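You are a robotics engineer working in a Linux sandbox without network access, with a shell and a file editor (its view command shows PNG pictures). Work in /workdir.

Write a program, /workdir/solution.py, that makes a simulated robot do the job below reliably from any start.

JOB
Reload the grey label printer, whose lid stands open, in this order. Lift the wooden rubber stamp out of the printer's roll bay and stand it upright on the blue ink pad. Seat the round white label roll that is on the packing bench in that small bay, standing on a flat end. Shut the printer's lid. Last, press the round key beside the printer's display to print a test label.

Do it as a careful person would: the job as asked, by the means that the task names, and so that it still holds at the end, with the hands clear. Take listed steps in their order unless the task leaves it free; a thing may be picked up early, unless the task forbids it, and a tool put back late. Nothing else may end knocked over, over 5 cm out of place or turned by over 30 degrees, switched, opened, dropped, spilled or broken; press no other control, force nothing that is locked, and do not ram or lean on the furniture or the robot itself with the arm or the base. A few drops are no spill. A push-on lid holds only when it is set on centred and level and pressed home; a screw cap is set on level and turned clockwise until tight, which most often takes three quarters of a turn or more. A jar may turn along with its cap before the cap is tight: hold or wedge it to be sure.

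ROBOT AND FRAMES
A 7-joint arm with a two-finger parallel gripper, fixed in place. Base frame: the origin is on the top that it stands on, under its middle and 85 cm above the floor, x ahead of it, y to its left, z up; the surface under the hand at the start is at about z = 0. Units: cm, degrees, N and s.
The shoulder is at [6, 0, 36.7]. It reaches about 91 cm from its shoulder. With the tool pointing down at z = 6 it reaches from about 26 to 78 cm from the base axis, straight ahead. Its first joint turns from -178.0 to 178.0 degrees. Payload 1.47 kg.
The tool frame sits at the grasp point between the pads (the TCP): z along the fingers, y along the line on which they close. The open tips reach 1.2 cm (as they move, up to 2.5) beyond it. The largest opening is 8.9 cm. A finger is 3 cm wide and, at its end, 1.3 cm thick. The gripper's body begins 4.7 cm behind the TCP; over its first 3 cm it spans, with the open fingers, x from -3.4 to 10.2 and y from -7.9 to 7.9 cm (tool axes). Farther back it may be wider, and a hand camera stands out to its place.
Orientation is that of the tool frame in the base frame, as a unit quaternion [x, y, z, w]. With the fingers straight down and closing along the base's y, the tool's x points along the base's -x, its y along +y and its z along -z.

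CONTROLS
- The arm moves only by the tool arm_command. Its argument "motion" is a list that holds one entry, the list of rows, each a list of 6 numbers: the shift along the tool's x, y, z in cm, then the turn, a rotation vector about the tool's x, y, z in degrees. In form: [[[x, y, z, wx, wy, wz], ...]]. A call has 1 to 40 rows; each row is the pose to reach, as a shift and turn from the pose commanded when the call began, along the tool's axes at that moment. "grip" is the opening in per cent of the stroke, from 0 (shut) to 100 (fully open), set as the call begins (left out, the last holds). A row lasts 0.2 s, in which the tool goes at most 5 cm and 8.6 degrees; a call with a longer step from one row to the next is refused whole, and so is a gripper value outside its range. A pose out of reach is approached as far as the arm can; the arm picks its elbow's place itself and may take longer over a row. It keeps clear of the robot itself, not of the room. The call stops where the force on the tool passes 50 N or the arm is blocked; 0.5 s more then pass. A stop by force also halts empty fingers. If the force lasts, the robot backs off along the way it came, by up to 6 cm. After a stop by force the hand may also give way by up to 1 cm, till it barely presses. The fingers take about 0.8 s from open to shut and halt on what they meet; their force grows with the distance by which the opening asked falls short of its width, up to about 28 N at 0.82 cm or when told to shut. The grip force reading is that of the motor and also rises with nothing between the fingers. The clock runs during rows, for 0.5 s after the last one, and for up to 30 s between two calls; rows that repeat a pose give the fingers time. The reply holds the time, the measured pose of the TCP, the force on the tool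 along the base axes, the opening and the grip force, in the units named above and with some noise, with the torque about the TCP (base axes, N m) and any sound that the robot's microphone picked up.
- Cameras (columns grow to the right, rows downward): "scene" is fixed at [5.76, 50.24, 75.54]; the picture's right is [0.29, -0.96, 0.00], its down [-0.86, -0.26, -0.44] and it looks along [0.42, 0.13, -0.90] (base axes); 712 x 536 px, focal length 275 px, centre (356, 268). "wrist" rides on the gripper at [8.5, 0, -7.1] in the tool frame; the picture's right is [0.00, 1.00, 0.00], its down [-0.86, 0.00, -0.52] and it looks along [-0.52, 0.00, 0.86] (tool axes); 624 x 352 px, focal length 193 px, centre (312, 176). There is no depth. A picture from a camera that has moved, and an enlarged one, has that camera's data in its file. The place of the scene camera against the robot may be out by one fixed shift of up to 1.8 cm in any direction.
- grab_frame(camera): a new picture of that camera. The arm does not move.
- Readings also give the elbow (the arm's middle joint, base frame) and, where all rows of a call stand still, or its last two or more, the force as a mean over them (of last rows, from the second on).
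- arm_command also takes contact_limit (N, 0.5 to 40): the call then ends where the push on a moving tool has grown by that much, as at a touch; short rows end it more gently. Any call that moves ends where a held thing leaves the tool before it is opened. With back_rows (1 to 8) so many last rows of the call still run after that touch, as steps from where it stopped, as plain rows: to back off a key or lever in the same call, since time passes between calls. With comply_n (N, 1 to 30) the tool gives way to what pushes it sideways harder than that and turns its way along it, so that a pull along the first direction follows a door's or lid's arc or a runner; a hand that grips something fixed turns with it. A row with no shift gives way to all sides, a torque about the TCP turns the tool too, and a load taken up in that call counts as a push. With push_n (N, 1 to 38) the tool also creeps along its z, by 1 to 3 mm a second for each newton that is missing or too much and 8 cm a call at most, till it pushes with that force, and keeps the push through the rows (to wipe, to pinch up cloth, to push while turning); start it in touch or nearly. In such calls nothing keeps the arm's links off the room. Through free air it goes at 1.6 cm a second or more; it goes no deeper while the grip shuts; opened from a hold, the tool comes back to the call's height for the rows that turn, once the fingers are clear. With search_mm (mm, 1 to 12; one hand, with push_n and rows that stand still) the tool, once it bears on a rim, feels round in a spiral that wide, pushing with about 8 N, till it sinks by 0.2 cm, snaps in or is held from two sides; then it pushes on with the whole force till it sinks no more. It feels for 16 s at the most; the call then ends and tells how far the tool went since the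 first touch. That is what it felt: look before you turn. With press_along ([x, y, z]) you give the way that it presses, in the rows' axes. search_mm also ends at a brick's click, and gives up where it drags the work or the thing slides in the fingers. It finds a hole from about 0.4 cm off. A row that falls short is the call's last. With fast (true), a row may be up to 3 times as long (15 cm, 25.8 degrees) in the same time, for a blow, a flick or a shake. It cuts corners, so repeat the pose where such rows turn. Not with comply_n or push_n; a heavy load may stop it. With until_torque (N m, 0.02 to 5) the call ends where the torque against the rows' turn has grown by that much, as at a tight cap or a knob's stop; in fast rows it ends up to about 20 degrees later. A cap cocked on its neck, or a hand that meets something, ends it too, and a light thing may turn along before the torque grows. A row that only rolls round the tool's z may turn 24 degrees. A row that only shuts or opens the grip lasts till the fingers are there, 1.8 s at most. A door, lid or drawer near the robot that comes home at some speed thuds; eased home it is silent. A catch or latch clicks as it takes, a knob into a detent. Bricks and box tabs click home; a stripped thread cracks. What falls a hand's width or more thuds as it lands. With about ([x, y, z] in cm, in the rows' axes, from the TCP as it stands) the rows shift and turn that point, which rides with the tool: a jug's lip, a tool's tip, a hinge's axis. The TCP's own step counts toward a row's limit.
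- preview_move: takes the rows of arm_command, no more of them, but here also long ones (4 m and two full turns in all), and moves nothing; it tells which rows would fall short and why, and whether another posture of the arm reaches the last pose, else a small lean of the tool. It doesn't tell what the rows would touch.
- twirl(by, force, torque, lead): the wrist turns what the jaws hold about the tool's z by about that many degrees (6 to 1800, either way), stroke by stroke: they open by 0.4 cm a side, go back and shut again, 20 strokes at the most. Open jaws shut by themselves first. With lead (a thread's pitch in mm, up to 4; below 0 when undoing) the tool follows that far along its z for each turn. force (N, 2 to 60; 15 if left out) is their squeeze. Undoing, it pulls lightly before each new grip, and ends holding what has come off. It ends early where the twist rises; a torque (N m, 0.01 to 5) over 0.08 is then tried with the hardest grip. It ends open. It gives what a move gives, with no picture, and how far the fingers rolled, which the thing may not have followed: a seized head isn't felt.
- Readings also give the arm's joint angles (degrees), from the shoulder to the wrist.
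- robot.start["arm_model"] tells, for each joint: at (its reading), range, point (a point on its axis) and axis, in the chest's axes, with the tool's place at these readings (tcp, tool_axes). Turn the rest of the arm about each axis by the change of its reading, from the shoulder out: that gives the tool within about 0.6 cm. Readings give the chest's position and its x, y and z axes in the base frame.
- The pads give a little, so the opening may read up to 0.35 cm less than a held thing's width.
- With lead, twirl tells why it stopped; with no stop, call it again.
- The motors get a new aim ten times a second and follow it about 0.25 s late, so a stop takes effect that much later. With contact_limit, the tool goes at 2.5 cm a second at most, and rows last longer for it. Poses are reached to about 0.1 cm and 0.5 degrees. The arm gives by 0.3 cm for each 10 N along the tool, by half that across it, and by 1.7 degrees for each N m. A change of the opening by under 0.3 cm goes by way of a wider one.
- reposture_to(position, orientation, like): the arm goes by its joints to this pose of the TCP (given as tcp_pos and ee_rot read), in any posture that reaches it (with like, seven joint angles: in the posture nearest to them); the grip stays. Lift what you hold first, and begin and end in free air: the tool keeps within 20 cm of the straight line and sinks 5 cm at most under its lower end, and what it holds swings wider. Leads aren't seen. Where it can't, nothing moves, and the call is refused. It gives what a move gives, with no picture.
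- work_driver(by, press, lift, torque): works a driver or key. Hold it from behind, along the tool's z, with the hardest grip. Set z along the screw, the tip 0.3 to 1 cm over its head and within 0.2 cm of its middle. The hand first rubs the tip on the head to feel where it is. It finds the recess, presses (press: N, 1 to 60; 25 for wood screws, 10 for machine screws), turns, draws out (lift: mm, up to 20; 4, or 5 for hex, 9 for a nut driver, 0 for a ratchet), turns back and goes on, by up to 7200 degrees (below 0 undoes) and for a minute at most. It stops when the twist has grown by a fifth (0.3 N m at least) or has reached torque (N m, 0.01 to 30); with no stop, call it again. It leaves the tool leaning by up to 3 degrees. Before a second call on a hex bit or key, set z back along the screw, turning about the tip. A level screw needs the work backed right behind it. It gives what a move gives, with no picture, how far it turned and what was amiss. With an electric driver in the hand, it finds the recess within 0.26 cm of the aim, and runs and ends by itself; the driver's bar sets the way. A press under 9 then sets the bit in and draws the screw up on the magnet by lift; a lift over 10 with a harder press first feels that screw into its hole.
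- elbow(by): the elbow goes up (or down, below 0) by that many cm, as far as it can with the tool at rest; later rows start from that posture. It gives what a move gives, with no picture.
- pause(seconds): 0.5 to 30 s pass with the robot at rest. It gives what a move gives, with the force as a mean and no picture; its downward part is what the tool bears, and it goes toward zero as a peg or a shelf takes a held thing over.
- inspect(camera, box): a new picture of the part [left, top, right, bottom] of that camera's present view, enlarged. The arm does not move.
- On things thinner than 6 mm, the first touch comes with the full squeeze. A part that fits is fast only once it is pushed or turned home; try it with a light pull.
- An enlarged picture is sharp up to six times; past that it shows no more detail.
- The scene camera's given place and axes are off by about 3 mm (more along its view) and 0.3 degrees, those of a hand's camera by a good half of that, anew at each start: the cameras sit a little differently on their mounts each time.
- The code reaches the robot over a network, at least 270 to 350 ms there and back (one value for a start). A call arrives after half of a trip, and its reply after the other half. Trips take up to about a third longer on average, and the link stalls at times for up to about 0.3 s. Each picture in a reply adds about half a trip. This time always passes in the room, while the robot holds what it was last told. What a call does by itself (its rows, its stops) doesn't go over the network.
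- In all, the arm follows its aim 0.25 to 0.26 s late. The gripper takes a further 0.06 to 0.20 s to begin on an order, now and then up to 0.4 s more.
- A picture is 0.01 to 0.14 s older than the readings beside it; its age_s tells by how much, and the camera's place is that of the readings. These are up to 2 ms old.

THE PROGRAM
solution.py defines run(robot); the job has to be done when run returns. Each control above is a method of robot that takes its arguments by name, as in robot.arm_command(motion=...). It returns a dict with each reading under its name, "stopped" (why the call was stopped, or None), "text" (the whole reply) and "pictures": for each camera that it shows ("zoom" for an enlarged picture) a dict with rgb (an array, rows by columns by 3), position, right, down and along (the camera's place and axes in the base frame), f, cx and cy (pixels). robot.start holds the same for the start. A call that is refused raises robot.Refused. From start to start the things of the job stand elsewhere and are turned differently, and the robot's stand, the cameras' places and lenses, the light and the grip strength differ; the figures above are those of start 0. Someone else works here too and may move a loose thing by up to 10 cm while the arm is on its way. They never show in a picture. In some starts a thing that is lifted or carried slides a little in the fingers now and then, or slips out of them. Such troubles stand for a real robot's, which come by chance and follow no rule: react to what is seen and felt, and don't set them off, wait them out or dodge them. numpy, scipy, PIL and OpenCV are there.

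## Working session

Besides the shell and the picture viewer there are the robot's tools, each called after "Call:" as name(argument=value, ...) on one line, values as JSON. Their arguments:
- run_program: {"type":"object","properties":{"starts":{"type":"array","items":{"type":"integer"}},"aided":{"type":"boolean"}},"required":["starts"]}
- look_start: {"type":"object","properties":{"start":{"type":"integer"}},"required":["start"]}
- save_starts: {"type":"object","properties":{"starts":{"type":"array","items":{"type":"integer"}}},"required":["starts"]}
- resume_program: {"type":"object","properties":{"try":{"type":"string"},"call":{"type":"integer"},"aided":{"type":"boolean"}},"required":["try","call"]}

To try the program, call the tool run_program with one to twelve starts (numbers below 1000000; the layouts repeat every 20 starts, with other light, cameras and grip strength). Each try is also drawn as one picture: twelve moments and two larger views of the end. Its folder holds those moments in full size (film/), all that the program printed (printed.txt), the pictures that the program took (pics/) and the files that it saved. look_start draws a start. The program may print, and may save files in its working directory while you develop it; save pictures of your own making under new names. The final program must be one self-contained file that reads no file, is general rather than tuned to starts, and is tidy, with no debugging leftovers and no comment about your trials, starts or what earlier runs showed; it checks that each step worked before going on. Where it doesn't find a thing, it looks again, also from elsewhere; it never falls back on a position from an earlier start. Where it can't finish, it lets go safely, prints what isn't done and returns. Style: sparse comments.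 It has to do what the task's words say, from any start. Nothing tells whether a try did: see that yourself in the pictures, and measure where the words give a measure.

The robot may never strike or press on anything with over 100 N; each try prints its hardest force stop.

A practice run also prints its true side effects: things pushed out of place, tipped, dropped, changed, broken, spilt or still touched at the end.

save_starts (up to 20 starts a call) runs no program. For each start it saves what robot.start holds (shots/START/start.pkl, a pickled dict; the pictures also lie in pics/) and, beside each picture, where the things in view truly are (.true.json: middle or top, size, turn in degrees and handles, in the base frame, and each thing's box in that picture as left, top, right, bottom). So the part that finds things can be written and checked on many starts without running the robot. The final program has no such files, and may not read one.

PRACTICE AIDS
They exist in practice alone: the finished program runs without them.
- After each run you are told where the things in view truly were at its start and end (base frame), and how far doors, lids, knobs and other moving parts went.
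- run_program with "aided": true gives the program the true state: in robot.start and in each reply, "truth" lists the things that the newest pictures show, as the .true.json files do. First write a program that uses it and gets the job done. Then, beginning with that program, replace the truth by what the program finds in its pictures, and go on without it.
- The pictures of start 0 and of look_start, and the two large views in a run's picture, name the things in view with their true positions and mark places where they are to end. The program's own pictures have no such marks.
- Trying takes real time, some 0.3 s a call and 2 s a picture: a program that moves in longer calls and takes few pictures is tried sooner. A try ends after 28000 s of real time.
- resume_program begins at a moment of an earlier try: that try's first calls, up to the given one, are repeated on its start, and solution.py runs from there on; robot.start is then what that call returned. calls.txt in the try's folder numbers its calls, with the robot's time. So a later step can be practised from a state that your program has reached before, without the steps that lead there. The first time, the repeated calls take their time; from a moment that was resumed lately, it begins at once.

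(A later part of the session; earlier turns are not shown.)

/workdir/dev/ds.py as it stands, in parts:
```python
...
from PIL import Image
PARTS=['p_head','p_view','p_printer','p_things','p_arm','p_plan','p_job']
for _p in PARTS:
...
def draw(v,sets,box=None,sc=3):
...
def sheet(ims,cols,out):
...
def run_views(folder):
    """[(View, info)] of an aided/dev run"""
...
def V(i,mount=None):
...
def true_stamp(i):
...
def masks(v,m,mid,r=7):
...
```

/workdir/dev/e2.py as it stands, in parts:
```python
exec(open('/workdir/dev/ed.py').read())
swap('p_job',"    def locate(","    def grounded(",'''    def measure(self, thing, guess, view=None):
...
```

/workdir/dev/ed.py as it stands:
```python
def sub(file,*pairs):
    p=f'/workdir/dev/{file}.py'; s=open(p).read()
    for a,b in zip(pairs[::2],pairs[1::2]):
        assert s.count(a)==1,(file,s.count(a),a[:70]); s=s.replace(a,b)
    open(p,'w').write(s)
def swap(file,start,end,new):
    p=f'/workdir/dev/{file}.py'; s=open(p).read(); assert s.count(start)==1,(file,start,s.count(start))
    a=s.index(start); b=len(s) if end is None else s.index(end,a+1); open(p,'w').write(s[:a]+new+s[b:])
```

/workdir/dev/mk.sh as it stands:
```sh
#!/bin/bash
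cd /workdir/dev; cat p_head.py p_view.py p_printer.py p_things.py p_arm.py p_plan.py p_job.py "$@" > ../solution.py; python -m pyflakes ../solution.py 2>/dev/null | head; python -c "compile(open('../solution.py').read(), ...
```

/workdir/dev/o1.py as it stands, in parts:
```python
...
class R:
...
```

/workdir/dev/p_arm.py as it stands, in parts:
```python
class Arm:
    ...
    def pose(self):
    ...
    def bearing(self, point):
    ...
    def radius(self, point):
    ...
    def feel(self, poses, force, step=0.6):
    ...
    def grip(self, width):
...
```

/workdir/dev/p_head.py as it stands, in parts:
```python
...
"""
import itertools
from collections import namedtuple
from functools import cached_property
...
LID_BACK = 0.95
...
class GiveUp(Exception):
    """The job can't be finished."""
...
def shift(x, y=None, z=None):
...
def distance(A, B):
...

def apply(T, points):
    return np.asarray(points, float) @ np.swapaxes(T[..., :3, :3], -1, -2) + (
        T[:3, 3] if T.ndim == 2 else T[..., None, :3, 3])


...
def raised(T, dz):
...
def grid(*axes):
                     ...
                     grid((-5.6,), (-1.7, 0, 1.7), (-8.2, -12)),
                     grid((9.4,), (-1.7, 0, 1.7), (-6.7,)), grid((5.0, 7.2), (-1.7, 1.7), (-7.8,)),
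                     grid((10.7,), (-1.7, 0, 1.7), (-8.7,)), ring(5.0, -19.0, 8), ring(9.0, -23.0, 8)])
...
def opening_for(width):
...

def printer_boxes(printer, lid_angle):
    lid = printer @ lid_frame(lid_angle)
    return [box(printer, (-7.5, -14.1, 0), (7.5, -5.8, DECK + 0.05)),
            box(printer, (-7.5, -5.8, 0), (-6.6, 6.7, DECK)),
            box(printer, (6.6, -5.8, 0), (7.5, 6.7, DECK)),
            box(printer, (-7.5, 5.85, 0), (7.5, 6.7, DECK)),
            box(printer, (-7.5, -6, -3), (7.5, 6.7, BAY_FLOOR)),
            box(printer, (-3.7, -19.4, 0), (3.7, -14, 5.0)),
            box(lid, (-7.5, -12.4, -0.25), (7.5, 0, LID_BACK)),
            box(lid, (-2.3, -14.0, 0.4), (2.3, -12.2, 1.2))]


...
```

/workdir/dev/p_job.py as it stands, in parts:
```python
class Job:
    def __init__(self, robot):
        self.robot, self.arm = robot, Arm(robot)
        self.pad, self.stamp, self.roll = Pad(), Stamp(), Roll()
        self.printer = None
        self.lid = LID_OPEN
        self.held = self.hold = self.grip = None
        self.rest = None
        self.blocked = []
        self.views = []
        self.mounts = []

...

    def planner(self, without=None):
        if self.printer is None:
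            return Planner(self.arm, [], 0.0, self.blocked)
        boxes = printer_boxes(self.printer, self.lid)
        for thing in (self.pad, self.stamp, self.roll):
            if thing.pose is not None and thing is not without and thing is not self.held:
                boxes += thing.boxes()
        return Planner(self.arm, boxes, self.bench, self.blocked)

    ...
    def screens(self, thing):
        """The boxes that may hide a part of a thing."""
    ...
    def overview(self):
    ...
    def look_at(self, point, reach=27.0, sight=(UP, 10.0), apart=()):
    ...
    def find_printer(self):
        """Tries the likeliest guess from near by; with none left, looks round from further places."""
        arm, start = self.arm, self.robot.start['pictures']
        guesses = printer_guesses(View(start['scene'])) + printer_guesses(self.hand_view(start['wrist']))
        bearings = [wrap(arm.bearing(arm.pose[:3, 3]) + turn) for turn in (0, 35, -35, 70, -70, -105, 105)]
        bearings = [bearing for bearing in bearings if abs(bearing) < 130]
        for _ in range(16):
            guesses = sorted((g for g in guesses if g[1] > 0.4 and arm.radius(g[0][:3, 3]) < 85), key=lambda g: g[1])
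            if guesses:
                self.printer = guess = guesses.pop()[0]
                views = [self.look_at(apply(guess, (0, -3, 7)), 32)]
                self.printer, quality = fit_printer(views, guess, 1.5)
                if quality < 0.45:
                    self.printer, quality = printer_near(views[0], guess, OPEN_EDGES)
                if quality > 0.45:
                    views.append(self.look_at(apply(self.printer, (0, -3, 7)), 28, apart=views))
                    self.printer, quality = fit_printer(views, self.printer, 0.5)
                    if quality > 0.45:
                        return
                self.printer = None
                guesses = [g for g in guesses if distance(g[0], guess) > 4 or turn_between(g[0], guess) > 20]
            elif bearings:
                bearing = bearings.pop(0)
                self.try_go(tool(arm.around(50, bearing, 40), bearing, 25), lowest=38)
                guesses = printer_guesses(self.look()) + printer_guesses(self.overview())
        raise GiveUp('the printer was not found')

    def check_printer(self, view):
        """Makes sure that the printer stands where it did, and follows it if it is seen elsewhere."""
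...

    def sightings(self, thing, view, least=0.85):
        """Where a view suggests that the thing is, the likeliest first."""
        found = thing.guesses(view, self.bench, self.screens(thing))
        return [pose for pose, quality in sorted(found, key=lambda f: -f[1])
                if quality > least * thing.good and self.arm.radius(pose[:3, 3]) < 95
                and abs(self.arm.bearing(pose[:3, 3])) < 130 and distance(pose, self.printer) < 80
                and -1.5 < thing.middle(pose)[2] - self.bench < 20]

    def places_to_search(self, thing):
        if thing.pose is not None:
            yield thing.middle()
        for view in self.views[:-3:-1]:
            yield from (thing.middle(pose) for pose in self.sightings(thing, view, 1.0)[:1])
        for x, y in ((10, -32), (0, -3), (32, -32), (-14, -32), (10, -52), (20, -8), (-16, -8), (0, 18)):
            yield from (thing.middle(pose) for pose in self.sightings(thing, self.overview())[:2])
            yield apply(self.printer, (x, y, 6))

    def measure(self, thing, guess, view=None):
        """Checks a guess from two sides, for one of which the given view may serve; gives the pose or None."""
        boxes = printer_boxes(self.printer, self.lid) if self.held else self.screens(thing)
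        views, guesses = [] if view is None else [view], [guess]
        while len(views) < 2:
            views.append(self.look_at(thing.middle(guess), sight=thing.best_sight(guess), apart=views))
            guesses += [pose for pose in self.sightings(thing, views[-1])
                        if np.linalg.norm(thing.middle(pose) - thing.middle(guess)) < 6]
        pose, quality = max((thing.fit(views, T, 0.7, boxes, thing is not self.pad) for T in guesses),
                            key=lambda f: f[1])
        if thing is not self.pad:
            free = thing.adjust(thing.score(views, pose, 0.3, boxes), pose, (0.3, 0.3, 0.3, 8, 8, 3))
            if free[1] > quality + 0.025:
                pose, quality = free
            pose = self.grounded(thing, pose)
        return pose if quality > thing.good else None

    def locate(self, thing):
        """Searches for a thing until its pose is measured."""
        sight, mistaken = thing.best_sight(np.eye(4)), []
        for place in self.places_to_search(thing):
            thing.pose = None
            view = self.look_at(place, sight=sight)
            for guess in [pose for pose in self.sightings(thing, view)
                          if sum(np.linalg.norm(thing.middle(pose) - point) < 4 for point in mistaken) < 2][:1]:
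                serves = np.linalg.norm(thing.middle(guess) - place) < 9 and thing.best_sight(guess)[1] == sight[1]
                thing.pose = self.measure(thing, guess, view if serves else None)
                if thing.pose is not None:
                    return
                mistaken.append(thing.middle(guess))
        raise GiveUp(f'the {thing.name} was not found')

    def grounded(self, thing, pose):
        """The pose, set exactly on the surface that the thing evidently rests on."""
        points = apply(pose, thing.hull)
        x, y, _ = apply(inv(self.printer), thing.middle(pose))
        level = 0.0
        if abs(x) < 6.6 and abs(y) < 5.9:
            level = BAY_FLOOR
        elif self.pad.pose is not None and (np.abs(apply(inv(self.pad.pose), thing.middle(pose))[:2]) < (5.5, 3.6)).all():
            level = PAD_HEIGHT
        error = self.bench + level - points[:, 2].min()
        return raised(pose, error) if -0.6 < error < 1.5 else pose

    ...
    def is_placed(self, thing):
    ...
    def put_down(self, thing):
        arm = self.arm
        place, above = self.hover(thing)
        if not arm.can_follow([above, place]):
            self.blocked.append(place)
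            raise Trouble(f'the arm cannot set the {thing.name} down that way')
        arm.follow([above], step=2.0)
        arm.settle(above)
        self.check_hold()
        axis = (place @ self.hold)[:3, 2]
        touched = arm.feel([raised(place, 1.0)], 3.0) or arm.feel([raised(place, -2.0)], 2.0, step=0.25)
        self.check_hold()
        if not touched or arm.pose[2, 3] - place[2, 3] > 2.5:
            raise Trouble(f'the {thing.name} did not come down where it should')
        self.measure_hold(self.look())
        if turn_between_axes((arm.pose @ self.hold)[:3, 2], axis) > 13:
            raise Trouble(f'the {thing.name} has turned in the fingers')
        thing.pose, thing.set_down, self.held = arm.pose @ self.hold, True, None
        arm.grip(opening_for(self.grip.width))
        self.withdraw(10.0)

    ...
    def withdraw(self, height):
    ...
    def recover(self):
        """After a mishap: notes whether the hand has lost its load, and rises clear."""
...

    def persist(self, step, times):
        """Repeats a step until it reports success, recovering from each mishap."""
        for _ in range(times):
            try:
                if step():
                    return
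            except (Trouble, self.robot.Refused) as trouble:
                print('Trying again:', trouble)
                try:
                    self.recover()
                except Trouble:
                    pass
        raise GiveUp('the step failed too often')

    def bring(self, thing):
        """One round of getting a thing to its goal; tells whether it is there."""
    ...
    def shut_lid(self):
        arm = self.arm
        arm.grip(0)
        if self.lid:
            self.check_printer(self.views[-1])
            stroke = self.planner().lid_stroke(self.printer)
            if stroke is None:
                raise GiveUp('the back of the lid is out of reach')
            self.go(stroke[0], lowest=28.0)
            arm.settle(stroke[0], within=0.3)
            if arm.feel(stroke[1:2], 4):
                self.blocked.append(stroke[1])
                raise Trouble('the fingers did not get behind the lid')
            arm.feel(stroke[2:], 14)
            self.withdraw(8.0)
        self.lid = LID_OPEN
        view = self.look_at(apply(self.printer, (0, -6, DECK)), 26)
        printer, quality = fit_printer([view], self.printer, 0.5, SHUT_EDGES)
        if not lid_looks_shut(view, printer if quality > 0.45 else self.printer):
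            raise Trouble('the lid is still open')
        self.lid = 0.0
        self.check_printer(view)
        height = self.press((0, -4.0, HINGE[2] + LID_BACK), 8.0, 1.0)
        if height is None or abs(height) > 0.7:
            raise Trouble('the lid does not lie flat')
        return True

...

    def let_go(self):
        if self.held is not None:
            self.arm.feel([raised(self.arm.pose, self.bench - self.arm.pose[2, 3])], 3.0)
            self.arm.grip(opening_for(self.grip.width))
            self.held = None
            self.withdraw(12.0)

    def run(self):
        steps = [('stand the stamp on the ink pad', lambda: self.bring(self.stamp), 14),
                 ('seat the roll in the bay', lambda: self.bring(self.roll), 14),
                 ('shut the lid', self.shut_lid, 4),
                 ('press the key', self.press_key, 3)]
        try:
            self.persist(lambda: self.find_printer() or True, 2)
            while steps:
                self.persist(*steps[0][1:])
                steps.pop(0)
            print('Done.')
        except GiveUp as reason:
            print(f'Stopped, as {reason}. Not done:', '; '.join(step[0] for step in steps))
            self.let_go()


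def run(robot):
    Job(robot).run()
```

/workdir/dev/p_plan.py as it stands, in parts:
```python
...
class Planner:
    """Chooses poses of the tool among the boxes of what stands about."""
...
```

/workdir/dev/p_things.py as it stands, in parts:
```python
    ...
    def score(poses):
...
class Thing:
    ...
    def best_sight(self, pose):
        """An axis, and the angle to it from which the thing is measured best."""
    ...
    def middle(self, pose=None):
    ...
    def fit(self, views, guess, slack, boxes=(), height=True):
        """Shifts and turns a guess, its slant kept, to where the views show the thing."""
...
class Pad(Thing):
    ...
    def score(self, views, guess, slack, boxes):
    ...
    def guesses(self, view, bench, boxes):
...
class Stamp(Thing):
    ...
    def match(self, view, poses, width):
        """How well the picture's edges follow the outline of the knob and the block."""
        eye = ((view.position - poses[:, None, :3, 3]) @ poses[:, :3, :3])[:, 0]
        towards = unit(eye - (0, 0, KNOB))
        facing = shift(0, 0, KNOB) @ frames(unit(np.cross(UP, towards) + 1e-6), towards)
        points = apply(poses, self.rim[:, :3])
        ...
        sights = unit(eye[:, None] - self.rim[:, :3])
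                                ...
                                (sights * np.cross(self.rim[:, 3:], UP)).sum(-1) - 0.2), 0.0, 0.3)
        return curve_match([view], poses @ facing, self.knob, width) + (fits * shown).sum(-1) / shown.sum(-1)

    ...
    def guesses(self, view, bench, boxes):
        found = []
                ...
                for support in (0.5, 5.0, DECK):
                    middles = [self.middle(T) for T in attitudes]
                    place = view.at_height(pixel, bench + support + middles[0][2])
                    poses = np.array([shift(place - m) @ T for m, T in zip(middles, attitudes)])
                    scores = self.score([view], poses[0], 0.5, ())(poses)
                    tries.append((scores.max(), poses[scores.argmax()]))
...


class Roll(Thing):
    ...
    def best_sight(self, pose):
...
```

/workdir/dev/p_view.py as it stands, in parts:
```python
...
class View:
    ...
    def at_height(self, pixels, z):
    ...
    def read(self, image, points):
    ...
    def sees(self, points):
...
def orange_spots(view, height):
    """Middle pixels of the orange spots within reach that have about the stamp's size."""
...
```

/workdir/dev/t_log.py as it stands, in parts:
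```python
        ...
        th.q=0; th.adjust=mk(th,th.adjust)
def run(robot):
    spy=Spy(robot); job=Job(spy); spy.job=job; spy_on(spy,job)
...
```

```bash
cd /workdir/runs && for s in 60 63 69 71; do echo == $s; grep -E '!!|EVENT inj|EVENT.*thud|locate (st|ro)|choose_grasp|MOVED|measure .*False' 013_start$s/dev.log | cut -c1-135 | tail -n +3| grep -v "held thing left"; done; echo; sed -n '/injected drop roll/,$p' 013_start64/dev.log | cut -c1-140 | grep -v -E 'track|check_pr' | head -60
```

```text
== 60
  46.1   EVENT injected drop stamp [  9.9 -24.6  19.3]
  66.1 locate stamp at [  8.  -29.4   1.6] slant 90 err [-0.13 -0.02 -0.03] true tilt 89 dyaw -0 q1.33 (3.7s)
  66.1 choose_grasp [  7.4 -32.3   3.5] h77 t30 l0 j-76 s20.1 grip 3.1 rest [ -3. -31.   0.] (15.1s)
 130.1 locate stamp at [ -3.  -30.8   3.3] slant 0 err [-0.1  -0.04 -0.03] true tilt 0 dyaw 0 q1.43 (4.8s)
 130.1 choose_grasp [ -3.  -30.8   6.4] h-128 t15 l0 j142 s23.2 grip 3.1 rest None (1.1s)
 179.2 locate stamp at [ 27.5 -31.4   4.7] slant 0 err [-0.12 -0.16 -0.03] true tilt 0 dyaw -0 q1.37 (4.3s)
 191.0 locate roll at [  3.8 -44.2   3.2] slant 0 err [-0.08 -0.05 -0.03] true tilt 0 q0.55 (1.8s)
 191.0 choose_grasp [  3.8 -44.2   5.6] h-3 t-0 l0 j-2 s22.3 grip 8.25 rest None (1.3s)
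 210.3   EVENT injected drop roll [  3.7 -38.8  17.7]
 227.6 locate roll at [  3.6 -44.6   3.2] slant 0 err [-0.07  0.01 -0.03] true tilt 0 q0.52 (1.7s)
 227.6 choose_grasp [  3.6 -44.6   5.6] h-3 t-0 l0 j-3 s22.4 grip 8.25 rest None (1.2s)
 275.6 locate roll at [ 0.  -0.   4.4] slant 0 err [-0.08  0.03 -0.03] true tilt 0 q0.56 (1.5s)
== 63
  60.5   EVENT injected drop stamp [ 10.  -24.5  18.4]
  81.7 locate stamp at [  6.9 -22.8   3.3] slant 0 err [ 0.11 -0.13 -0.02] true tilt 0 dyaw -0 q1.42 (4.5s)
  81.7 choose_grasp [  6.9 -22.8   6.4] h-16 t-0 l0 j40 s16.2 grip 3.1 rest None (0.7s)
 127.8 locate stamp at [ 22.6 -35.3   4.7] slant 0 err [ 0.06 -0.06 -0.02] true tilt 0 dyaw -2 q1.32 (5.5s)
 140.4 locate roll at [ -4.5 -41.9   3.2] slant 0 err [ 0.05 -0.04 -0.02] true tilt 0 q0.56 (1.9s)
 140.4 choose_grasp [ -4.5 -41.9   5.6] h8 t-0 l0 j-3 s15.8 grip 8.25 rest None (1.2s)
 159.9   EVENT injected drop roll [  2.2 -22.7  17.6]
 189.8 measure roll guess [33.6 -5.9  1.8] slant 90 -> False q0.35 (3.9s)
 218.1 measure roll guess [-47.5  -3.3  12.6] slant 0 -> False q0.34 (2.2s)
 244.0 measure roll guess [32.6 -9.5 -1.2] slant 0 -> False q0.34 (1.6s)
 261.0 measure roll guess [-47.7  -3.3  12.1] slant 0 -> False q0.31 (2.1s)
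 280.0 locate roll at [  0.4 -28.3   4.2] slant 90 err [ 0.01 -0.04  0.16] true tilt 90 q0.50 (30.9s)
 280.0 choose_grasp [ -0.1 -30.5   4.2] h-111 t-37 l-13 j120 s19.8 grip 8.25 rest [  9. -46.   0.] (2.8s)
 338.2 locate roll at [  9.2 -46.4   3.2] slant 0 err [ 0.08 -0.09 -0.02] true tilt 0 q0.57 (1.4s)
 338.2 choose_grasp [  9.2 -46.4   5.6] h4 t-0 l0 j-5 s18.6 grip 8.25 rest None (1.0s)
 385.4 locate roll at [ 0.1 -0.   4.4] slant 0 err [ 0.08 -0.09 -0.02] true tilt 0 q0.59 (1.5s)
== 69
  55.2   EVENT injected drop stamp [-0.1  0.2 18.1]
  75.7 locate stamp at [-0.   0.1  4.5] slant 0 err [ 0.01 -0.01 -0.1 ] true tilt 0 dyaw -1 q1.42 (4.8s)
  75.7 choose_grasp [-0.   0.1  7.6] h-72 t-0 l0 j118 s8.8 grip 3.1 rest None (0.4s)
 130.4 locate stamp at [ 13.  -38.4   4.7] slant 0 err [ 0.1  -0.03 -0.1 ] true tilt 0 dyaw 0 q1.35 (4.6s)
 142.4 locate roll at [-12.2 -44.4   3.2] slant 0 err [ 0.05 -0.03 -0.1 ] true tilt 0 q0.53 (2.2s)
 142.4 choose_grasp [-12.2 -44.4   5.6] h-2 t-0 l0 j4 s8.1 grip 8.25 rest None (1.3s)
 162.6   EVENT injected drop roll [ -1.5 -31.   17.6]
 181.1 locate roll at [ -5.  -34.3   3.2] slant 0 err [ 0.09  0.03 -0.1 ] true tilt 0 q0.55 (1.9s)
 181.1 choose_grasp [ -5.  -34.3   5.6] h19 t-0 l0 j-3 s16.8 grip 8.25 rest None (1.3s)
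 230.8 locate roll at [0.1 0.  4.4] slant 0 err [ 0.07 -0.03 -0.1 ] true tilt 0 q0.56 (1.9s)
== 71
  66.5   EVENT injected drop stamp [ 12.8 -26.6  10.7]
  86.5 locate stamp at [ 12.9 -25.7   4.7] slant 0 err [-0.06 -0.05 -0.1 ] true tilt 0 dyaw -0 q1.38 (3.9s)
  86.5 choose_grasp [ 12.9 -25.7   7.8] h10 t-0 l0 j10 s12.0 grip 3.1 rest None (0.8s)
 131.1 locate stamp at [ 12.7 -26.4   4.7] slant 0 err [-0.07 -0.06 -0.1 ] true tilt 0 dyaw 1 q1.35 (6.0s)
 144.4 locate roll at [ 12.9 -50.1   3.2] slant 0 err [-0.02 -0.06 -0.1 ] true tilt 0 q0.52 (1.5s)
 144.4 choose_grasp [ 12.9 -50.1   5.6] h-6 t-0 l0 j2 s14.9 grip 8.25 rest None (1.2s)
 163.1   EVENT injected drop roll [ 12.6 -50.1  17.3]
 181.2 locate roll at [ 12.6 -49.3   3.2] slant 0 err [-0.07 -0.1  -0.1 ] true tilt 0 q0.51 (3.1s)
 181.2 choose_grasp [ 12.6 -49.3   5.6] h-1 t-0 l0 j-3 s15.2 grip 8.25 rest None (1.6s)
 235.0 locate roll at [ 0.  -0.1  4.4] slant 0 err [-0.   -0.12 -0.1 ] true tilt 0 q0.55 (1.7s)

 145.7   EVENT injected drop roll [  3.3 -20.8  17.5]
 145.7   EVENT 153.7 None the held thing left the tool [  3.3 -20.8  20.6] w 0.0
 153.7 !! put_down Trouble the move was stopped: the held thing left the tool
 165.2 measure roll guess [  3.7 -24.3   3.1] slant 0 -> True q0.54 (1.1s)
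 165.2 locate roll at [  3.8 -24.4   3.2] slant 0 err [-0.04  0.06  0.02] true tilt 0 q0.54 (2.0s)
 165.2 choose_grasp [  3.8 -24.4   5.6] h79 t-0 l0 j-57 s18.4 grip 8.25 rest None (0.6s)
 189.2 pick_up w8.36 (2.0s)
 189.2 choose_placement [-0.  -0.1  6.8] h90 t0 l0 j-45 s8.2 rest False (0.0s)
 194.0 measure_hold False at [-0.1 -0.  15.1] slant 0 err [ 0.07 -0.02 -0.05] true tilt 0 w8.36 (0.5s)
 198.9 choose_placement [-0.  -0.1  6.8] h90 t0 l0 j-45 s8.2 rest False (0.0s)
 198.9 choose_placement [-0.  -0.1  6.8] h90 t0 l0 j-45 s8.2 rest False (0.0s)
 205.4 measure_hold False at [-0.   0.1 15.3] slant 0 err [-0.    0.06  0.22] true tilt 0 w8.25 (0.5s)
 205.4 choose_placement [-0.  -0.1  6.8] h90 t0 l0 j-45 s8.2 rest False (0.0s)
 210.7 !! put_down Trouble the roll did not come down where it should
 215.2 choose_placement [-0.  -0.1  6.8] h90 t0 l0 j-45 s8.2 rest False (0.0s)
 217.0 measure_hold False at [-0.1  0.2 15. ] slant 0 err [-0.04  0.05  0.15] true tilt 0 w8.25 (0.5s)
 221.4 choose_placement [-0.  -0.1  6.8] h90 t0 l0 j-45 s8.2 rest False (0.0s)
 221.4 choose_placement [-0.  -0.1  6.8] h90 t0 l0 j-45 s8.2 rest False (0.0s)
 227.6 measure_hold False at [-0.   0.  15.3] slant 0 err [-0.12  0.08  0.75] true tilt 1 w7.98 (0.5s)
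 227.6 choose_placement [-0.  -0.1  6.8] h90 t0 l0 j-45 s8.2 rest False (0.0s)
 232.8 !! put_down Trouble the roll did not come down where it should
 237.6 choose_placement [-0.  -0.1  6.8] h90 t0 l0 j-45 s8.2 rest False (0.0s)
 239.5 measure_hold False at [ 0.  -0.1 15.1] slant 0 err [-0.11  0.06  0.67] true tilt 1 w7.98 (0.5s)
 243.7 choose_placement [-0.  -0.1  6.8] h90 t0 l0 j-45 s8.2 rest False (0.0s)
 243.7 choose_placement [-0.  -0.1  6.8] h90 t0 l0 j-45 s8.2 rest False (0.0s)
 250.1 measure_hold False at [ 0.3  0.1 15.3] slant 0 err [-0.08  0.08  0.69] true tilt 0 w7.98 (0.5s)
 250.1 choose_placement [-0.  -0.1  6.8] h90 t0 l0 j-45 s8.2 rest False (0.0s)
 255.3 !! put_down Trouble the roll did not come down where it should
 259.9 choose_placement [-0.  -0.1  6.8] h90 t0 l0 j-45 s8.2 rest False (0.0s)
 261.8 measure_hold False at [ 0.  -0.  15.2] slant 0 err [-0.02  0.07  0.71] true tilt 1 w7.98 (0.5s)
 266.2 choose_placement [-0.  -0.1  6.8] h90 t0 l0 j-45 s8.2 rest False (0.0s)
 266.2 choose_placement [-0.  -0.1  6.8] h90 t0 l0 j-45 s8.2 rest False (0.0s)
 272.5 measure_hold False at [ 0.   0.1 15.4] slant 0 err [-0.12  0.09  1.09] true tilt 1 w7.98 (0.5s)
 272.5 choose_placement [-0.  -0.1  6.8] h90 t0 l0 j-45 s8.2 rest False (0.0s)
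 277.8 !! put_down Trouble the roll did not come down where it should
 281.4   EVENT 283.1 thud stopped in row 2: the held thing left the tool; the commanded pose is now the measured one [ 0.1 -0.1 20.3] w 4.14
 283.1 choose_placement [-0.  -0.1  6.8] h90 t0 l0 j-45 s8.2 rest False (0.0s)
 284.9 !! put_down Trouble the roll has slipped out
 296.8 measure roll guess [-1.  -1.   4.5] slant 0 -> True q0.58 (0.8s)
 296.8 locate roll at [-1.  -1.   4.4] slant 0 err [-0.04  0.05  0.02] true tilt 0 q0.58 (1.5s)
 296.8 choose_grasp [-1.  -1.   6.8] h119 t8 l0 j-77 s10.3 grip 8.25 rest [  6. -43.   0.] (1.8s)
 318.2 pick_up w8.31 (1.7s)
 318.2 choose_placement [  6.  -43.1   5.5] h113 t8 l-0 j-113 s18.9 rest True (0.0s)
 324.9 measure_hold True at [  6.  -43.1  11.1] slant 2 err [ 0.22  0.02 -0.12] true tilt 0 w8.31 (0.2s)
 324.9 choose_placement [  6.  -43.    5.7] h109 t10 l0 j-109 s18.7 rest True (0.0s)
 332.6 measure_hold True at [  6.  -42.9   3.3] slant 1 err [ 0.15  0.03 -0.02] true tilt 1 w8.31 (0.3s)
 337.7 put_down  (0.9s)
 344.7 measure roll guess [  6.  -42.9   2.9] slant 0 -> True q0.52 (0.8s)
 344.7 locate roll at [  5.9 -42.8   3.2] slant 0 err [-0.    0.06  0.02] true tilt 0 q0.52 (1.4s)
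 344.7 choose_grasp [  5.9 -42.8   5.6] h4 t-0 l0 j-2 s20.2 grip 8.25 rest None (1.0s)
 363.0 pick_up w8.24 (1.7s)
 363.0 choose_placement [ 0.  -0.   6.8] h-52 t-0 l-0 j96 s8.2 rest False (0.0s)
 369.7 measure_hold False at [-0.  -0.1 15.2] slant 0 err [-0.04  0.01  0.02] true tilt 0 w8.24 (0.3s)
 369.7 choose_placement [ 0.  -0.   6.8] h-52 t-0 l-0 j96 s8.2 rest False (0.0s)
 378.7 measure_hold False at [-0.   0.1  4.4] slant 0 err [-0.13  0.01  0.02] true tilt 0 w8.24 (0.4s)
 384.0 put_down  (0.8s)
 391.6 measure roll guess [0.  0.1 4.6] slant 0 -> True q0.60 (0.7s)
 391.6 locate roll at [0.1 0.1 4.4] slant 0 err [-0.06  0.06  0.02] true tilt 0 q0.60 (1.7s)
 408.6   EVENT 411.7 click  [-0.3 -1.9 20.2] w 0.02
 427.9 press 0.2343800409656538 (0.0s)
```

```bash
cd /workdir/dev && python - <<'EOF'
exec(open('/workdir/dev/ed.py').read())
sub('p_things',"(fits * shown).sum(-1) / shown.sum(-1)","(fits * shown).sum(-1) / (shown.sum(-1) + 1)")
sub('p_head',"def printer_boxes(printer, lid_angle):\n","def printer_boxes(printer, lid_angle, behind_lid=0.0):\n",
"(7.5, 0, LID_BACK)),\n","(7.5, 0, LID_BACK + behind_lid)),\n",
"grid((5.0, 7.2), (-1.7, 1.7), (-7.8,))","grid((4.6, 5.8, 7.0, 8.2), (-1.7, 1.7), (-7.6,))")
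sub('p_job',"""    def planner(self, without=None):
        if self.printer is None:
            return Planner(self.arm, [], 0.0, self.blocked)
        boxes = printer_boxes(self.printer, self.lid)
        for thing in (self.pad, self.stamp, self.roll):
            if thing.pose is not None and thing is not without and thing is not self.held:
""",'''    def planner(self, handled=None):
        """A planner for the present scene; to handle a thing, no part of the hand may reach past the lid."""
        if self.printer is None:
            return Planner(self.arm, [], 0.0, self.blocked)
        boxes = printer_boxes(self.printer, self.lid, 0.0 if handled is None else 12.0)
        for thing in (self.pad, self.stamp, self.roll):
            if thing.pose is not None and thing is not handled and thing is not self.held:
''',
"""place[2, 3] > 2.5:
""","""place[2, 3] > 2.5:
            self.blocked.append(place)
""")
EOF
sed -n '/injected drop stamp/,/injected drop roll/p' ../runs/013_start66/dev.log | cut -c1-140 | grep -v -E 'track (ink|roll)|check_pr' | head -40; sed -n '/injected drop roll/,$p' ../runs/013_start66/dev.log | grep -E 'locate|measure |choose_gr|!!' | cut -c1-140
cat > o6.py <<'EOF'
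exec(open('/workdir/dev/ds.py').read())
ro=Roll(); ims=[]
for run,t0,t1 in (('013_start63',165,200),('013_start64',193,195),('013_start64',369,379)):
    for i in run_views(f'/workdir/runs/{run}'):
        if not t0<i['clock']<t1 or i['camera']!='wrist': continue
        v=V(i); c=np.array(i['truth']['label roll']['centre']); 
        if not i['held']: print(i['clock'],[(round(q,2),round(float(np.linalg.norm(ro.middle(T)-c)),1)) for T,q in ro.guesses(v,i['printer'][2,3],[])])
        ims.append(cv2.resize(v.rgb.astype(np.uint8),None,fx=.8,fy=.8))
sheet(ims[:9],3,'/workdir/dev/o.png')
EOF
python o6.py
```

```text
  53.5   EVENT injected drop stamp [ 0.7 -5.6 19.2]
  53.5   EVENT 59.4 None the held thing left the tool [ 0.7 -5.7 22.2] w 0.0
  59.4 !! put_down Trouble the move was stopped: the held thing left the tool
  70.6 measure stamp guess [0.3 2.2 3.8] slant 90 -> True q1.27 (2.2s)
  70.6 locate stamp at [0.3 2.  4.3] slant 60 err [ 0.16 -0.13  0.2 ] true tilt 57 dyaw 0 q1.27 (3.2s)
  70.6 choose_grasp [0.4 3.4 7.3] h-94 t-8 l-1 j136 s11.1 grip 3.1 rest [  2.3 -28.7   1.6] (16.3s)
 100.2 track stamp moved 0.17 at [0.1 1.9 4.3] slant 60 err [ 0.12 -0.3   0.2 ] true tilt 57 dyaw 1 q1.33 (0.4s)
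 108.5 track stamp moved 0.17 at [0.2 1.7 4.3] slant 60 err [ 0.26 -0.39  0.2 ] true tilt 57 dyaw 1 q1.25 (0.4s)
 112.5 pick_up w3.18 (2.4s)
 112.5 choose_placement [ -1.6 -28.7   3.6] h-56 t22 l1 j75 s19.2 rest True (0.0s)
 120.4 measure_hold True at [ -0.1 -30.8   8.7] slant 83 err [-0.03 -0.06 -0.45] true tilt 87 dyaw 0 w3.18 (0.3s)
 120.4 choose_placement [ -1.5 -28.7   4.1] h-57 t29 l1 j79 s19.1 rest True (0.0s)
 129.9 measure_hold True at [  0.  -31.    1.2] slant 88 err [ 0.01 -0.06 -0.47] true tilt 94 dyaw -0 w3.18 (0.3s)
 135.3 put_down  (0.9s)
 180.4 measure stamp guess [ -0.  -31.2   2.1] slant 90 -> True q1.23 (2.5s)
 180.4 locate stamp at [  0.1 -31.2   1.6] slant 90 err [ 0.18 -0.11  0.03] true tilt 89 dyaw 0 q1.23 (13.6s)
 180.4 choose_grasp [ -1.9 -28.3   3.4] h-55 t45 l0 j81 s18.8 grip 3.1 rest None (6.4s)
 193.1 track stamp moved 0.03 at [  0.1 -31.1   1.6] slant 90 err [ 0.15 -0.12  0.03] true tilt 89 dyaw -0 q1.29 (0.3s)
 193.1 MOVED rubber stamp [31.6 39.   1.6] -> [34.2 38.   1.6] 80.0 79.0 89
 195.8 MOVED rubber stamp [34.2 38.   1.6] -> [38.7 36.2  1.6] 79.0 79.0 89
 199.7 track stamp moved 7.66 at [  3.2 -38.2   1.5] slant 90 err [ 0.2  -0.06 -0.04] true tilt 89 dyaw 0 q0.85 (1.5s)
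 199.7 !! pick_up Trouble the stamp is not between the fingers
 271.6 measure stamp guess [  2.8 -39.2   0.8] slant 90 -> True q1.21 (2.9s)
 271.6 locate stamp at [  3.1 -38.2   1.6] slant 90 err [ 0.18 -0.09  0.03] true tilt 89 dyaw -0 q1.21 (18.1s)
 271.6 choose_grasp [  1.2 -35.3   3.4] h-57 t45 l0 j72 s18.1 grip 3.1 rest None (5.0s)
 282.8 track stamp moved 0.04 at [  3.1 -38.2   1.6] slant 90 err [ 0.18 -0.13  0.03] true tilt 89 dyaw -0 q1.26 (0.4s)
 289.6 track stamp moved 0.03 at [  3.1 -38.2   1.6] slant 90 err [ 0.16 -0.11  0.03] true tilt 89 dyaw -0 q1.22 (0.4s)
 293.5 pick_up w3.04 (1.2s)
 293.5 choose_placement [ 27.  -40.8   8.2] h140 t-45 l-0 j-136 s9.5 rest False (0.0s)
 302.4 measure_hold True at [ 28.4 -41.8  12.6] slant 2 err [-0.24 -0.04 -0.14] true tilt 2 dyaw 1 w3.04 (0.3s)
 302.4 choose_placement [ 27.1 -40.8   8.3] h138 t-43 l-3 j-135 s9.6 rest False (0.0s)
 311.8 measure_hold True at [ 28.3 -41.8   4.6] slant 1 err [-0.15 -0.   -0.18] true tilt 1 dyaw -1 w3.04 (0.3s)
 317.2 put_down  (2.5s)
 328.7 measure stamp guess [ 28.5 -41.8   2.7] slant 0 -> True q1.35 (2.1s)
 328.7 locate stamp at [ 28.4 -42.    4.7] slant 0 err [ 0.05 -0.06  0.03] true tilt 0 dyaw 1 q1.35 (3.6s)
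 339.2 measure roll guess [ 15.4 -22.5   3.1] slant 0 -> True q0.54 (0.8s)
 339.2 locate roll at [ 15.5 -22.6   3.2] slant 0 err [-0.03 -0.17  0.03] true tilt 0 q0.54 (1.6s)
 339.2 choose_grasp [ 15.5 -22.6   5.6] h14 t-0 l0 j2 s8.3 grip 8.25 rest None (1.5s)
 346.0 track stamp moved 0.41 at [ 28.6 -41.6   4.7] slant 0 err [-0.08  0.33  0.03] true tilt 0 dyaw 1 q1.07 (0.1s)
 356.4 pick_up w8.31 (0.6s)
 364.6 !! put_down Trouble the move was stopped: the held thing left the tool
 381.0 measure roll guess [  1.5 -28.4   4.2] slant 90 -> True q0.45 (2.9s)
 381.0 locate roll at [  1.4 -28.4   4.2] slant 90 err [-0.12 -0.07  0.21] true tilt 90 q0.45 (4.5s)
 381.0 choose_grasp [  1.5 -30.7   4.2] h94 t53 l0 j-95 s19.6 grip 8.25 rest [  3. -40.   0.] (2.7s)
 440.0 measure roll guess [  2.9 -40.3   3.2] slant 0 -> True q0.55 (1.1s)
 440.0 locate roll at [  2.8 -40.3   3.2] slant 0 err [ 0.01 -0.11  0.03] true tilt 0 q0.55 (1.6s)
 440.0 choose_grasp [  2.8 -40.3   5.6] h2 t-0 l0 j-2 s23.1 grip 8.25 rest None (1.4s)
 490.1 measure roll guess [-0.1 -0.2  4.7] slant 0 -> True q0.55 (0.7s)
 490.1 locate roll at [-0.1 -0.2  4.4] slant 0 err [ 0.07 -0.08  0.03] true tilt 0 q0.55 (1.6s)
175.4 [(0.42, 40.0), (0.35, 39.0), (0.26, 28.1), (0.25, 19.6), (0.18, 9.5), (0.2, 9.0), (0.19, 9.6), (0.37, 0.3), (0.2, 8.9)]
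184.3 [(0.35, 37.7), (0.4, 36.5), (0.39, 35.6), (0.2, 54.1), (0.22, 37.1), (0.24, 29.6), (0.28, 27.5), (0.21, 33.5), (0.24, 32.4)]
189.8 [(0.39, 38.1), (0.39, 34.7), (0.26, 38.3), (0.26, 68.8), (0.22, 56.2), (0.22, 60.5), (0.2, 35.0), (0.2, 7.8), (0.21, 23.8)]
```

View /workdir/dev/o.png

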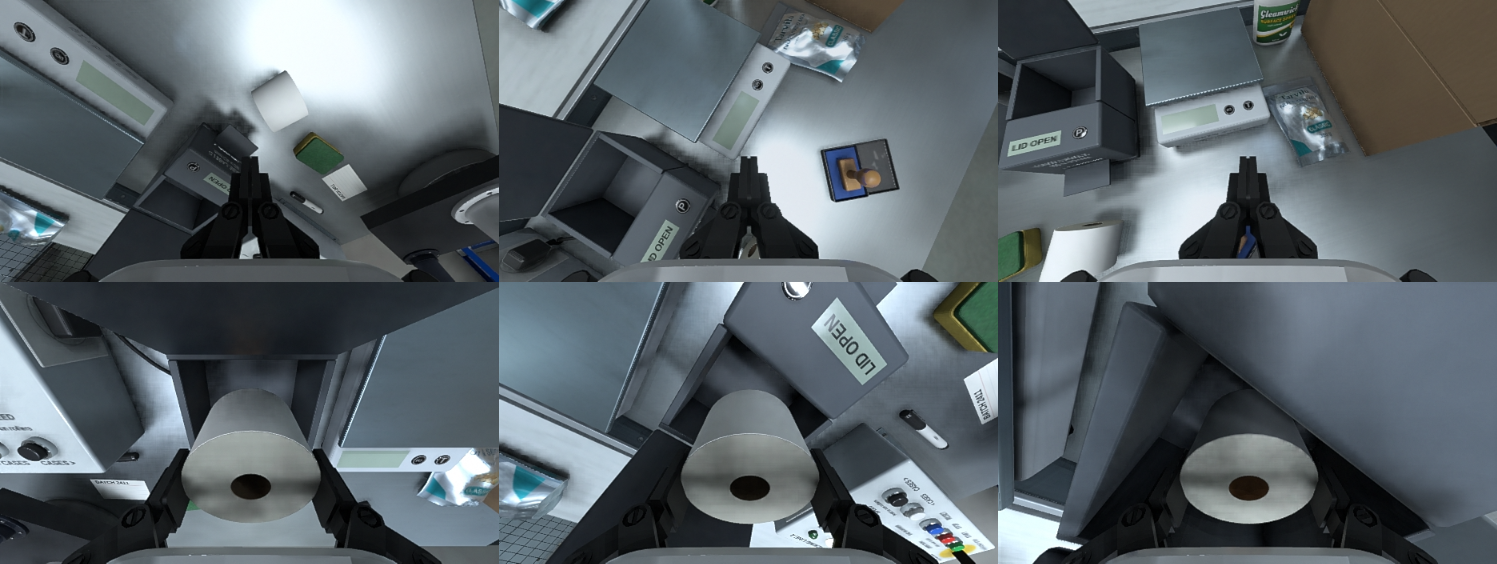

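```bash
cd /workdir/dev && cat > o6.py <<'EOF'
exec(open('/workdir/dev/ds.py').read())
st=Stamp(); ims=[]
for run,t0,t1 in (('013_start66',136,181),('013_start66',200,272)):
    for i in run_views(f'/workdir/runs/{run}'):
        if not t0<i['clock']<t1: continue
        v=V(i); c=np.array(i['truth']['rubber stamp']['centre']); 
        if v.sees(c[None])<.5: continue
        T0=true_stamp(i)
        print(i['clock'],i['camera'][0],f'd{np.linalg.norm(c-v.position):.0f}',[(round(q,2),round(float(np.linalg.norm(st.middle(T)-c)),1)) for T,q in st.guesses(v,i['printer'][2,3],[]) if q>.7], f'true {st.score([v],T0,.5,())(T0[None])[0]:.2f} fit {st.fit([v],T0,.5)[1]:.2f}',len(orange_spots(v,0)))
        if i['camera']=='wrist': ims+= [cv2.resize(draw(v,[],(c,7),2),(240,240)),cv2.resize(masks(v,(v.orange,v.free),c),(240,240))]
sheet(ims[:18],6,'/workdir/dev/o.png')
EOF
python o6.py
```

```text
140.2 w d27 [] true 1.16 fit 1.25 2
145.4 w d27 [] true 1.20 fit 1.26 2
145.4 s d79 [(1.1, 10.7)] true -0.59 fit 1.05 1
150.4 w d33 [] true 1.04 fit 1.18 3
150.4 s d79 [(1.05, 9.0)] true -0.65 fit 1.10 1
156.9 s d79 [] true -1.80 fit 0.08 1
163.8 s d79 [] true -0.68 fit 1.09 1
170.2 w d33 [(1.24, 0.9), (0.87, 2.0), (1.12, 81.7), (0.93, 76.0), (0.91, 92.9), (0.97, 93.6)] true 1.16 fit 1.24 3
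176.4 w d28 [] true 1.03 fit 1.16 3
180.4 w d33 [] true 1.12 fit 1.30 2
214.4 w d27 [] true 1.30 fit 1.33 3
219.3 w d27 [] true 1.26 fit 1.31 3
219.3 s d82 [(1.12, 5.4), (0.91, 5.5)] true -0.48 fit 1.11 1
224.7 w d31 [(0.89, 114.4), (1.07, 121.9)] true 1.26 fit 1.34 3
224.7 s d82 [(1.17, 5.0), (0.95, 4.9)] true -0.46 fit 1.16 1
232.0 s d82 [] true -0.04 fit 0.10 0
238.5 w d42 [] true 0.79 fit 1.13 1
238.5 s d82 [(1.15, 5.1), (0.95, 5.1)] true -0.47 fit 1.15 1
245.6 s d82 [(1.15, 4.8), (0.94, 4.8)] true -0.48 fit 1.14 1
252.7 w d33 [] true 0.98 fit 1.14 1
252.7 s d82 [(0.86, 11.5), (1.17, 4.5), (0.98, 7.4)] true -0.28 fit 1.17 1
260.6 w d47 [(1.27, 1.9), (0.93, 2.5)] true 1.00 fit 1.26 3
267.1 w d27 [(0.75, 39.8), (0.78, 47.3)] true 1.04 fit 1.13 3
271.6 w d31 [] true 1.15 fit 1.27 2
```

View /workdir/dev/o.png

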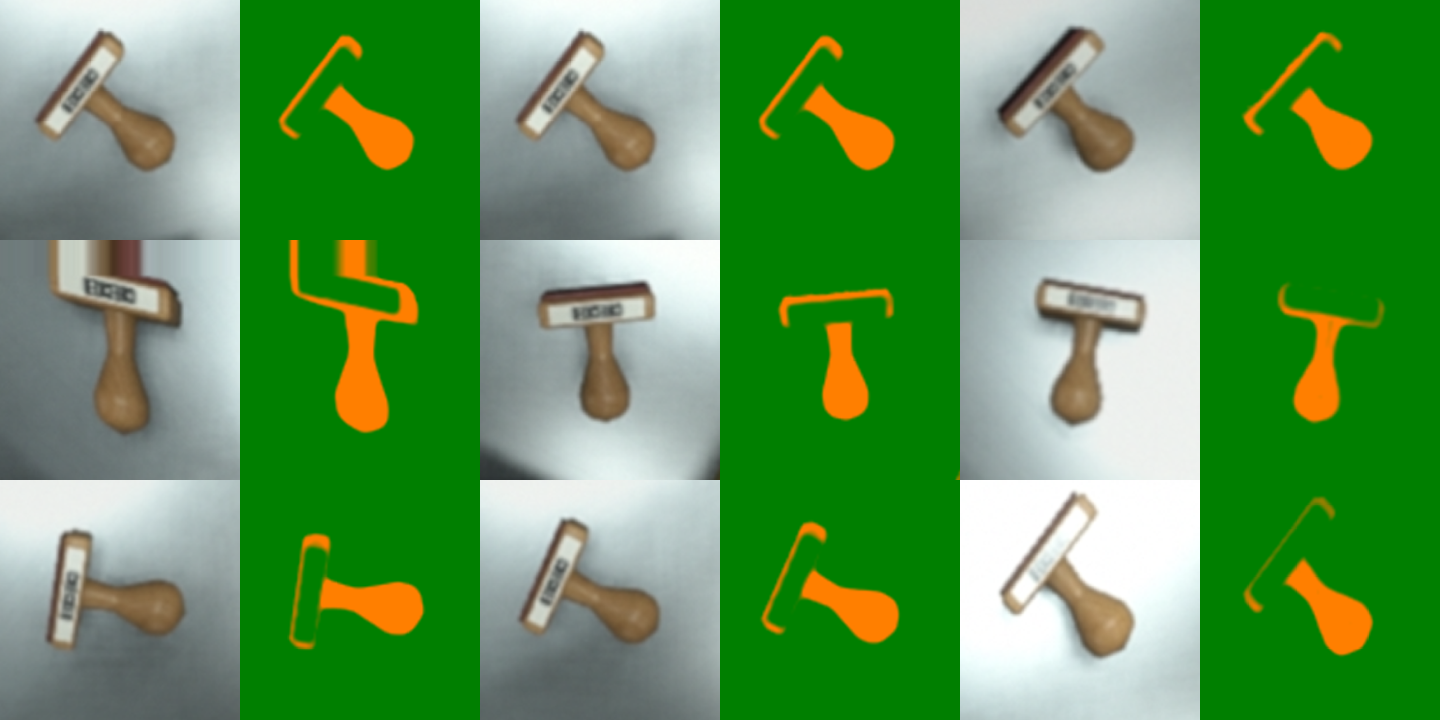

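```bash
cd /workdir/dev && python - <<'EOF'
exec(open('/workdir/dev/ed.py').read())
sub('p_things',"""                    middles = [self.middle(T) for T in attitudes]
                    place = view.at_height(pixel, bench + support + middles[0][2])
                    poses = np.array([shift(place - m) @ T for m, T in zip(middles, attitudes)])
""","""                    # With the paper strip in sight, the spot is the handle alone.
                    place = view.at_height(pixel, bench + support + self.middle(attitudes[0])[2])
                    poses = np.array([shift(place - apply(T, (0, 0, z))) @ T for z in (3.3, 5.0) for T in attitudes])
""")
swap('p_job',"    def sightings(","    def places_to_search(",'''    def sightings(self, thing, view, least=0.85, expected=None):
        """Where a view suggests that the thing is, the likeliest first."""
        def doubt(found):
            away = 0.0 if expected is None else np.linalg.norm(thing.middle(found[0]) - expected)
            return away / 100 - found[1] / thing.good

        found = sorted(thing.guesses(view, self.bench, self.screens(thing)), key=doubt)
        return [pose for pose, quality in found
                if quality > least * thing.good and self.arm.radius(pose[:3, 3]) < 95
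                and abs(self.arm.bearing(pose[:3, 3])) < 130 and distance(pose, self.printer) < 80
                and -1.5 < thing.middle(pose)[2] - self.bench < 20]

''')
swap('p_job',"    def places_to_search(","    def measure(",'''    def places_to_search(self, thing):
        expected = None if thing.pose is None else thing.middle()
        if expected is not None:
            yield expected
        for view in self.views[:-3:-1]:
            yield from (thing.middle(pose) for pose in self.sightings(thing, view, 1.0, expected)[:1])
        for x, y in ((10, -32), (0, -3), (32, -32), (-14, -32), (10, -52), (20, -8), (-16, -8), (0, 18)):
            yield from (thing.middle(pose) for pose in self.sightings(thing, self.overview(), 0.85, expected)[:2])
            yield apply(self.printer, (x, y, 6))

''')
swap('p_job',"    def locate(","    def grounded(",'''    def locate(self, thing):
        """Searches for a thing until its pose is measured."""
        def is_open(point):
            return sum(np.linalg.norm(point - other) < 5 for other in mistaken) < 2

        sight, mistaken = thing.best_sight(np.eye(4)), []
        for place in filter(is_open, self.places_to_search(thing)):
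            thing.pose = None
            view = self.look_at(place, sight=sight)
            guesses = [pose for pose in self.sightings(thing, view, 0.82, place) if is_open(thing.middle(pose))]
            if guesses:
                serves = np.linalg.norm(thing.middle(guesses[0]) - place) < 9 and thing.best_sight(guesses[0])[1] == sight[1]
                thing.pose = self.measure(thing, guesses[0], view if serves else None)
                if thing.pose is not None:
                    return
            mistaken.append(thing.middle(guesses[0]) if guesses else place)
        raise GiveUp(f'the {thing.name} was not found')

''')
EOF
sed -i "s/, f'true {st.score.*$/)/" o6.py; python o6.py | grep ' w '
```

```text
140.2 w d27 [(1.26, 0.8)]
145.4 w d27 [(1.26, 0.7)]
150.4 w d33 [(0.97, 6.3), (1.18, 1.4)]
170.2 w d33 [(1.24, 0.9), (0.87, 2.0), (1.12, 81.7), (0.93, 76.3), (0.91, 92.9), (1.05, 78.3)]
176.4 w d28 [(1.16, 0.8)]
180.4 w d33 [(1.3, 1.4), (0.99, 1.1)]
214.4 w d27 [(1.34, 0.7), (0.83, 7.3)]
219.3 w d27 [(1.31, 0.8)]
224.7 w d31 [(0.94, 12.3), (1.34, 1.0), (0.89, 114.4), (0.96, 99.5), (1.04, 120.2)]
238.5 w d42 [(1.13, 1.2)]
252.7 w d33 [(1.01, 8.1), (1.15, 1.7)]
260.6 w d47 [(1.27, 1.9), (0.93, 2.5)]
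267.1 w d27 [(0.8, 38.8), (0.82, 39.1), (1.13, 1.2)]
271.6 w d31 [(1.28, 1.4), (0.94, 1.1)]
```

```bash
cd /workdir/dev && python - <<'EOF'
exec(open('/workdir/dev/ed.py').read())
swap('p_job',"    def locate(","    def grounded(",'''    def locate(self, thing):
        """Searches for a thing until its pose is measured."""
        sight, visited, mistaken, views = thing.best_sight(np.eye(4)), [], [], []
        for place in self.places_to_search(thing):
            thing.pose = None
            if count_near(place, visited) >= 2:
                continue
            visited.append(place)
            views.append(self.look_at(place, sight=sight, apart=views[-2:]))
            for guess in [pose for pose in self.sightings(thing, views[-1], 0.82, place)
                          if count_near(thing.middle(pose), mistaken) < 2][:1]:
                serves = np.linalg.norm(thing.middle(guess) - place) < 9 and thing.best_sight(guess)[1] == sight[1]
                thing.pose = self.measure(thing, guess, views[-1] if serves else None)
                if thing.pose is not None:
                    return
                mistaken.append(thing.middle(guess))
        raise GiveUp(f'the {thing.name} was not found')

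''')
sub('p_head',"def apply(T, points):",'''def count_near(point, others):
    return sum(np.linalg.norm(point - other) < 5 for other in others)


def apply(T, points):''')
EOF
grep -n "def bring" -A32 p_job.py
```

```text
461:    def bring(self, thing):
462-        """One round of getting a thing to its goal; tells whether it is there."""
463-        if self.held is None:
464-            if self.pad.pose is None:
465-                self.locate(self.pad)
466-                self.notice(self.views[-1], (self.roll,))
467-            self.locate(thing)
468-            view = self.views[-1]
469-            if distance(thing.pose, self.printer) < 12:
470-                self.check_printer(view)
471-            elif thing is self.stamp and distance(thing.pose, self.pad.pose) < 12:
472-                if self.track(self.pad, view) is None:
473-                    self.locate(self.pad)
474-            if self.is_placed(thing) and thing.set_down:
475-                return True
476-            grasp, grip = self.choose_grasp(thing)
477-            if grasp is None:
478-                if self.is_placed(thing):
479-                    return True
480-                raise GiveUp(f'no hold on the {thing.name} can be reached')
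481-            self.pick_up(thing, grasp, grip)
482-        self.put_down(thing)
483-        return False
484-
485-    # Lid and key
486-
487-    def press(self, point, force, depth):
488-        """Touches a point on the printer from above; tells how far over it the fingers stopped."""
489-        arm = self.arm
490-        pose = self.planner().poke(apply(self.printer, point))
491-        if pose is None:
492-            raise Trouble('the fingers cannot reach the printer from above')
493-        self.go(raised(pose, 5.0))
```

```bash
cd /workdir/dev && python - <<'EOF'
exec(open('/workdir/dev/ed.py').read())
sub('p_job',"""            if grasp is None:
                if self.is_placed(thing):
                    return True
                raise GiveUp(f'no hold on the {thing.name} can be reached')
""","""            if grasp is None:
                if self.is_placed(thing):
                    return True
                self.dead_ends += 1
                raise (Trouble if self.dead_ends < 3 else GiveUp)(f'no hold on the {thing.name} can be reached')
""","        self.rest = None\n        self.blocked = []\n","        self.rest = None\n        self.dead_ends = 0\n        self.blocked = []\n")
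swap('p_job',"    def persist(","    def bring(",'''    def persist(self, step, times):
        """Repeats a step until it reports success, recovering from each mishap."""
        for _ in range(times):
            try:
                if step():
                    return
            except (Trouble, self.robot.Refused, ValueError) as trouble:
                print('Trying again:', trouble)
                with contextlib.suppress(Trouble, self.robot.Refused):
                    self.recover()
        raise GiveUp('the step failed too often')

''')
swap('p_job',"    def let_go(","def run(robot)",'''    def let_go(self):
        """Lowers what the hand holds until it rests, and rises clear."""
        arm = self.arm
        if self.held is not None:
            with contextlib.suppress(Trouble, self.robot.Refused):
                arm.feel([raised(arm.pose, self.bench - arm.pose[2, 3])], 3.0)
            arm.grip(opening_for(self.grip.width))
            self.held = None
            self.withdraw(12.0)

    def run(self):
        steps = [('find the printer', self.find_printer, 2),
                 ('stand the stamp on the ink pad', lambda: self.bring(self.stamp), 14),
                 ('seat the roll in the bay', lambda: self.bring(self.roll), 14),
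                 ('see that the stamp still stands on the pad', lambda: self.bring(self.stamp), 8),
                 ('shut the lid', self.shut_lid, 4),
                 ('press the key', self.press_key, 3)]
        try:
            while steps:
                self.persist(*steps[0][1:])
                steps.pop(0)
            print('Done.')
        except Exception as reason:
            print(f'Stopped: {reason}. Not done:', '; '.join(step[0] for step in steps))
            with contextlib.suppress(Trouble, self.robot.Refused):
                self.let_go()


''')
sub('p_job',"""                    if quality > 0.45:
                        return
""","""                    if quality > 0.45:
                        return True
""","            self.check_printer(self.views[-1])\n            stroke","            self.check_printer(self.look_at(apply(self.printer, (0, -3, 7)), 30))\n            stroke")
sub('p_head',"import itertools\n","import contextlib\nimport itertools\n")
EOF
./mk.sh t_log.py; python o1.py | awk '{print $1,$3,$(NF-2)}' | tr '\n' ';'
```

```text
1726 ../solution.py
0 0.8 rest;1 0.4 rest;2 0.8 rest;3 0.4 rest;4 1.1 rest;5 0.4 rest;6 1.0 rest;7 6.1 rest;8 0.3 rest;9 0.3 rest;10 4.6 rest;11 0.4 rest;12 4.0 rest;13 0.3 rest;14 1.1 rest;15 6.4 rest;16 1.5 rest;17 2.6 rest;18 5.8 rest;19 5.9 rest;
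```

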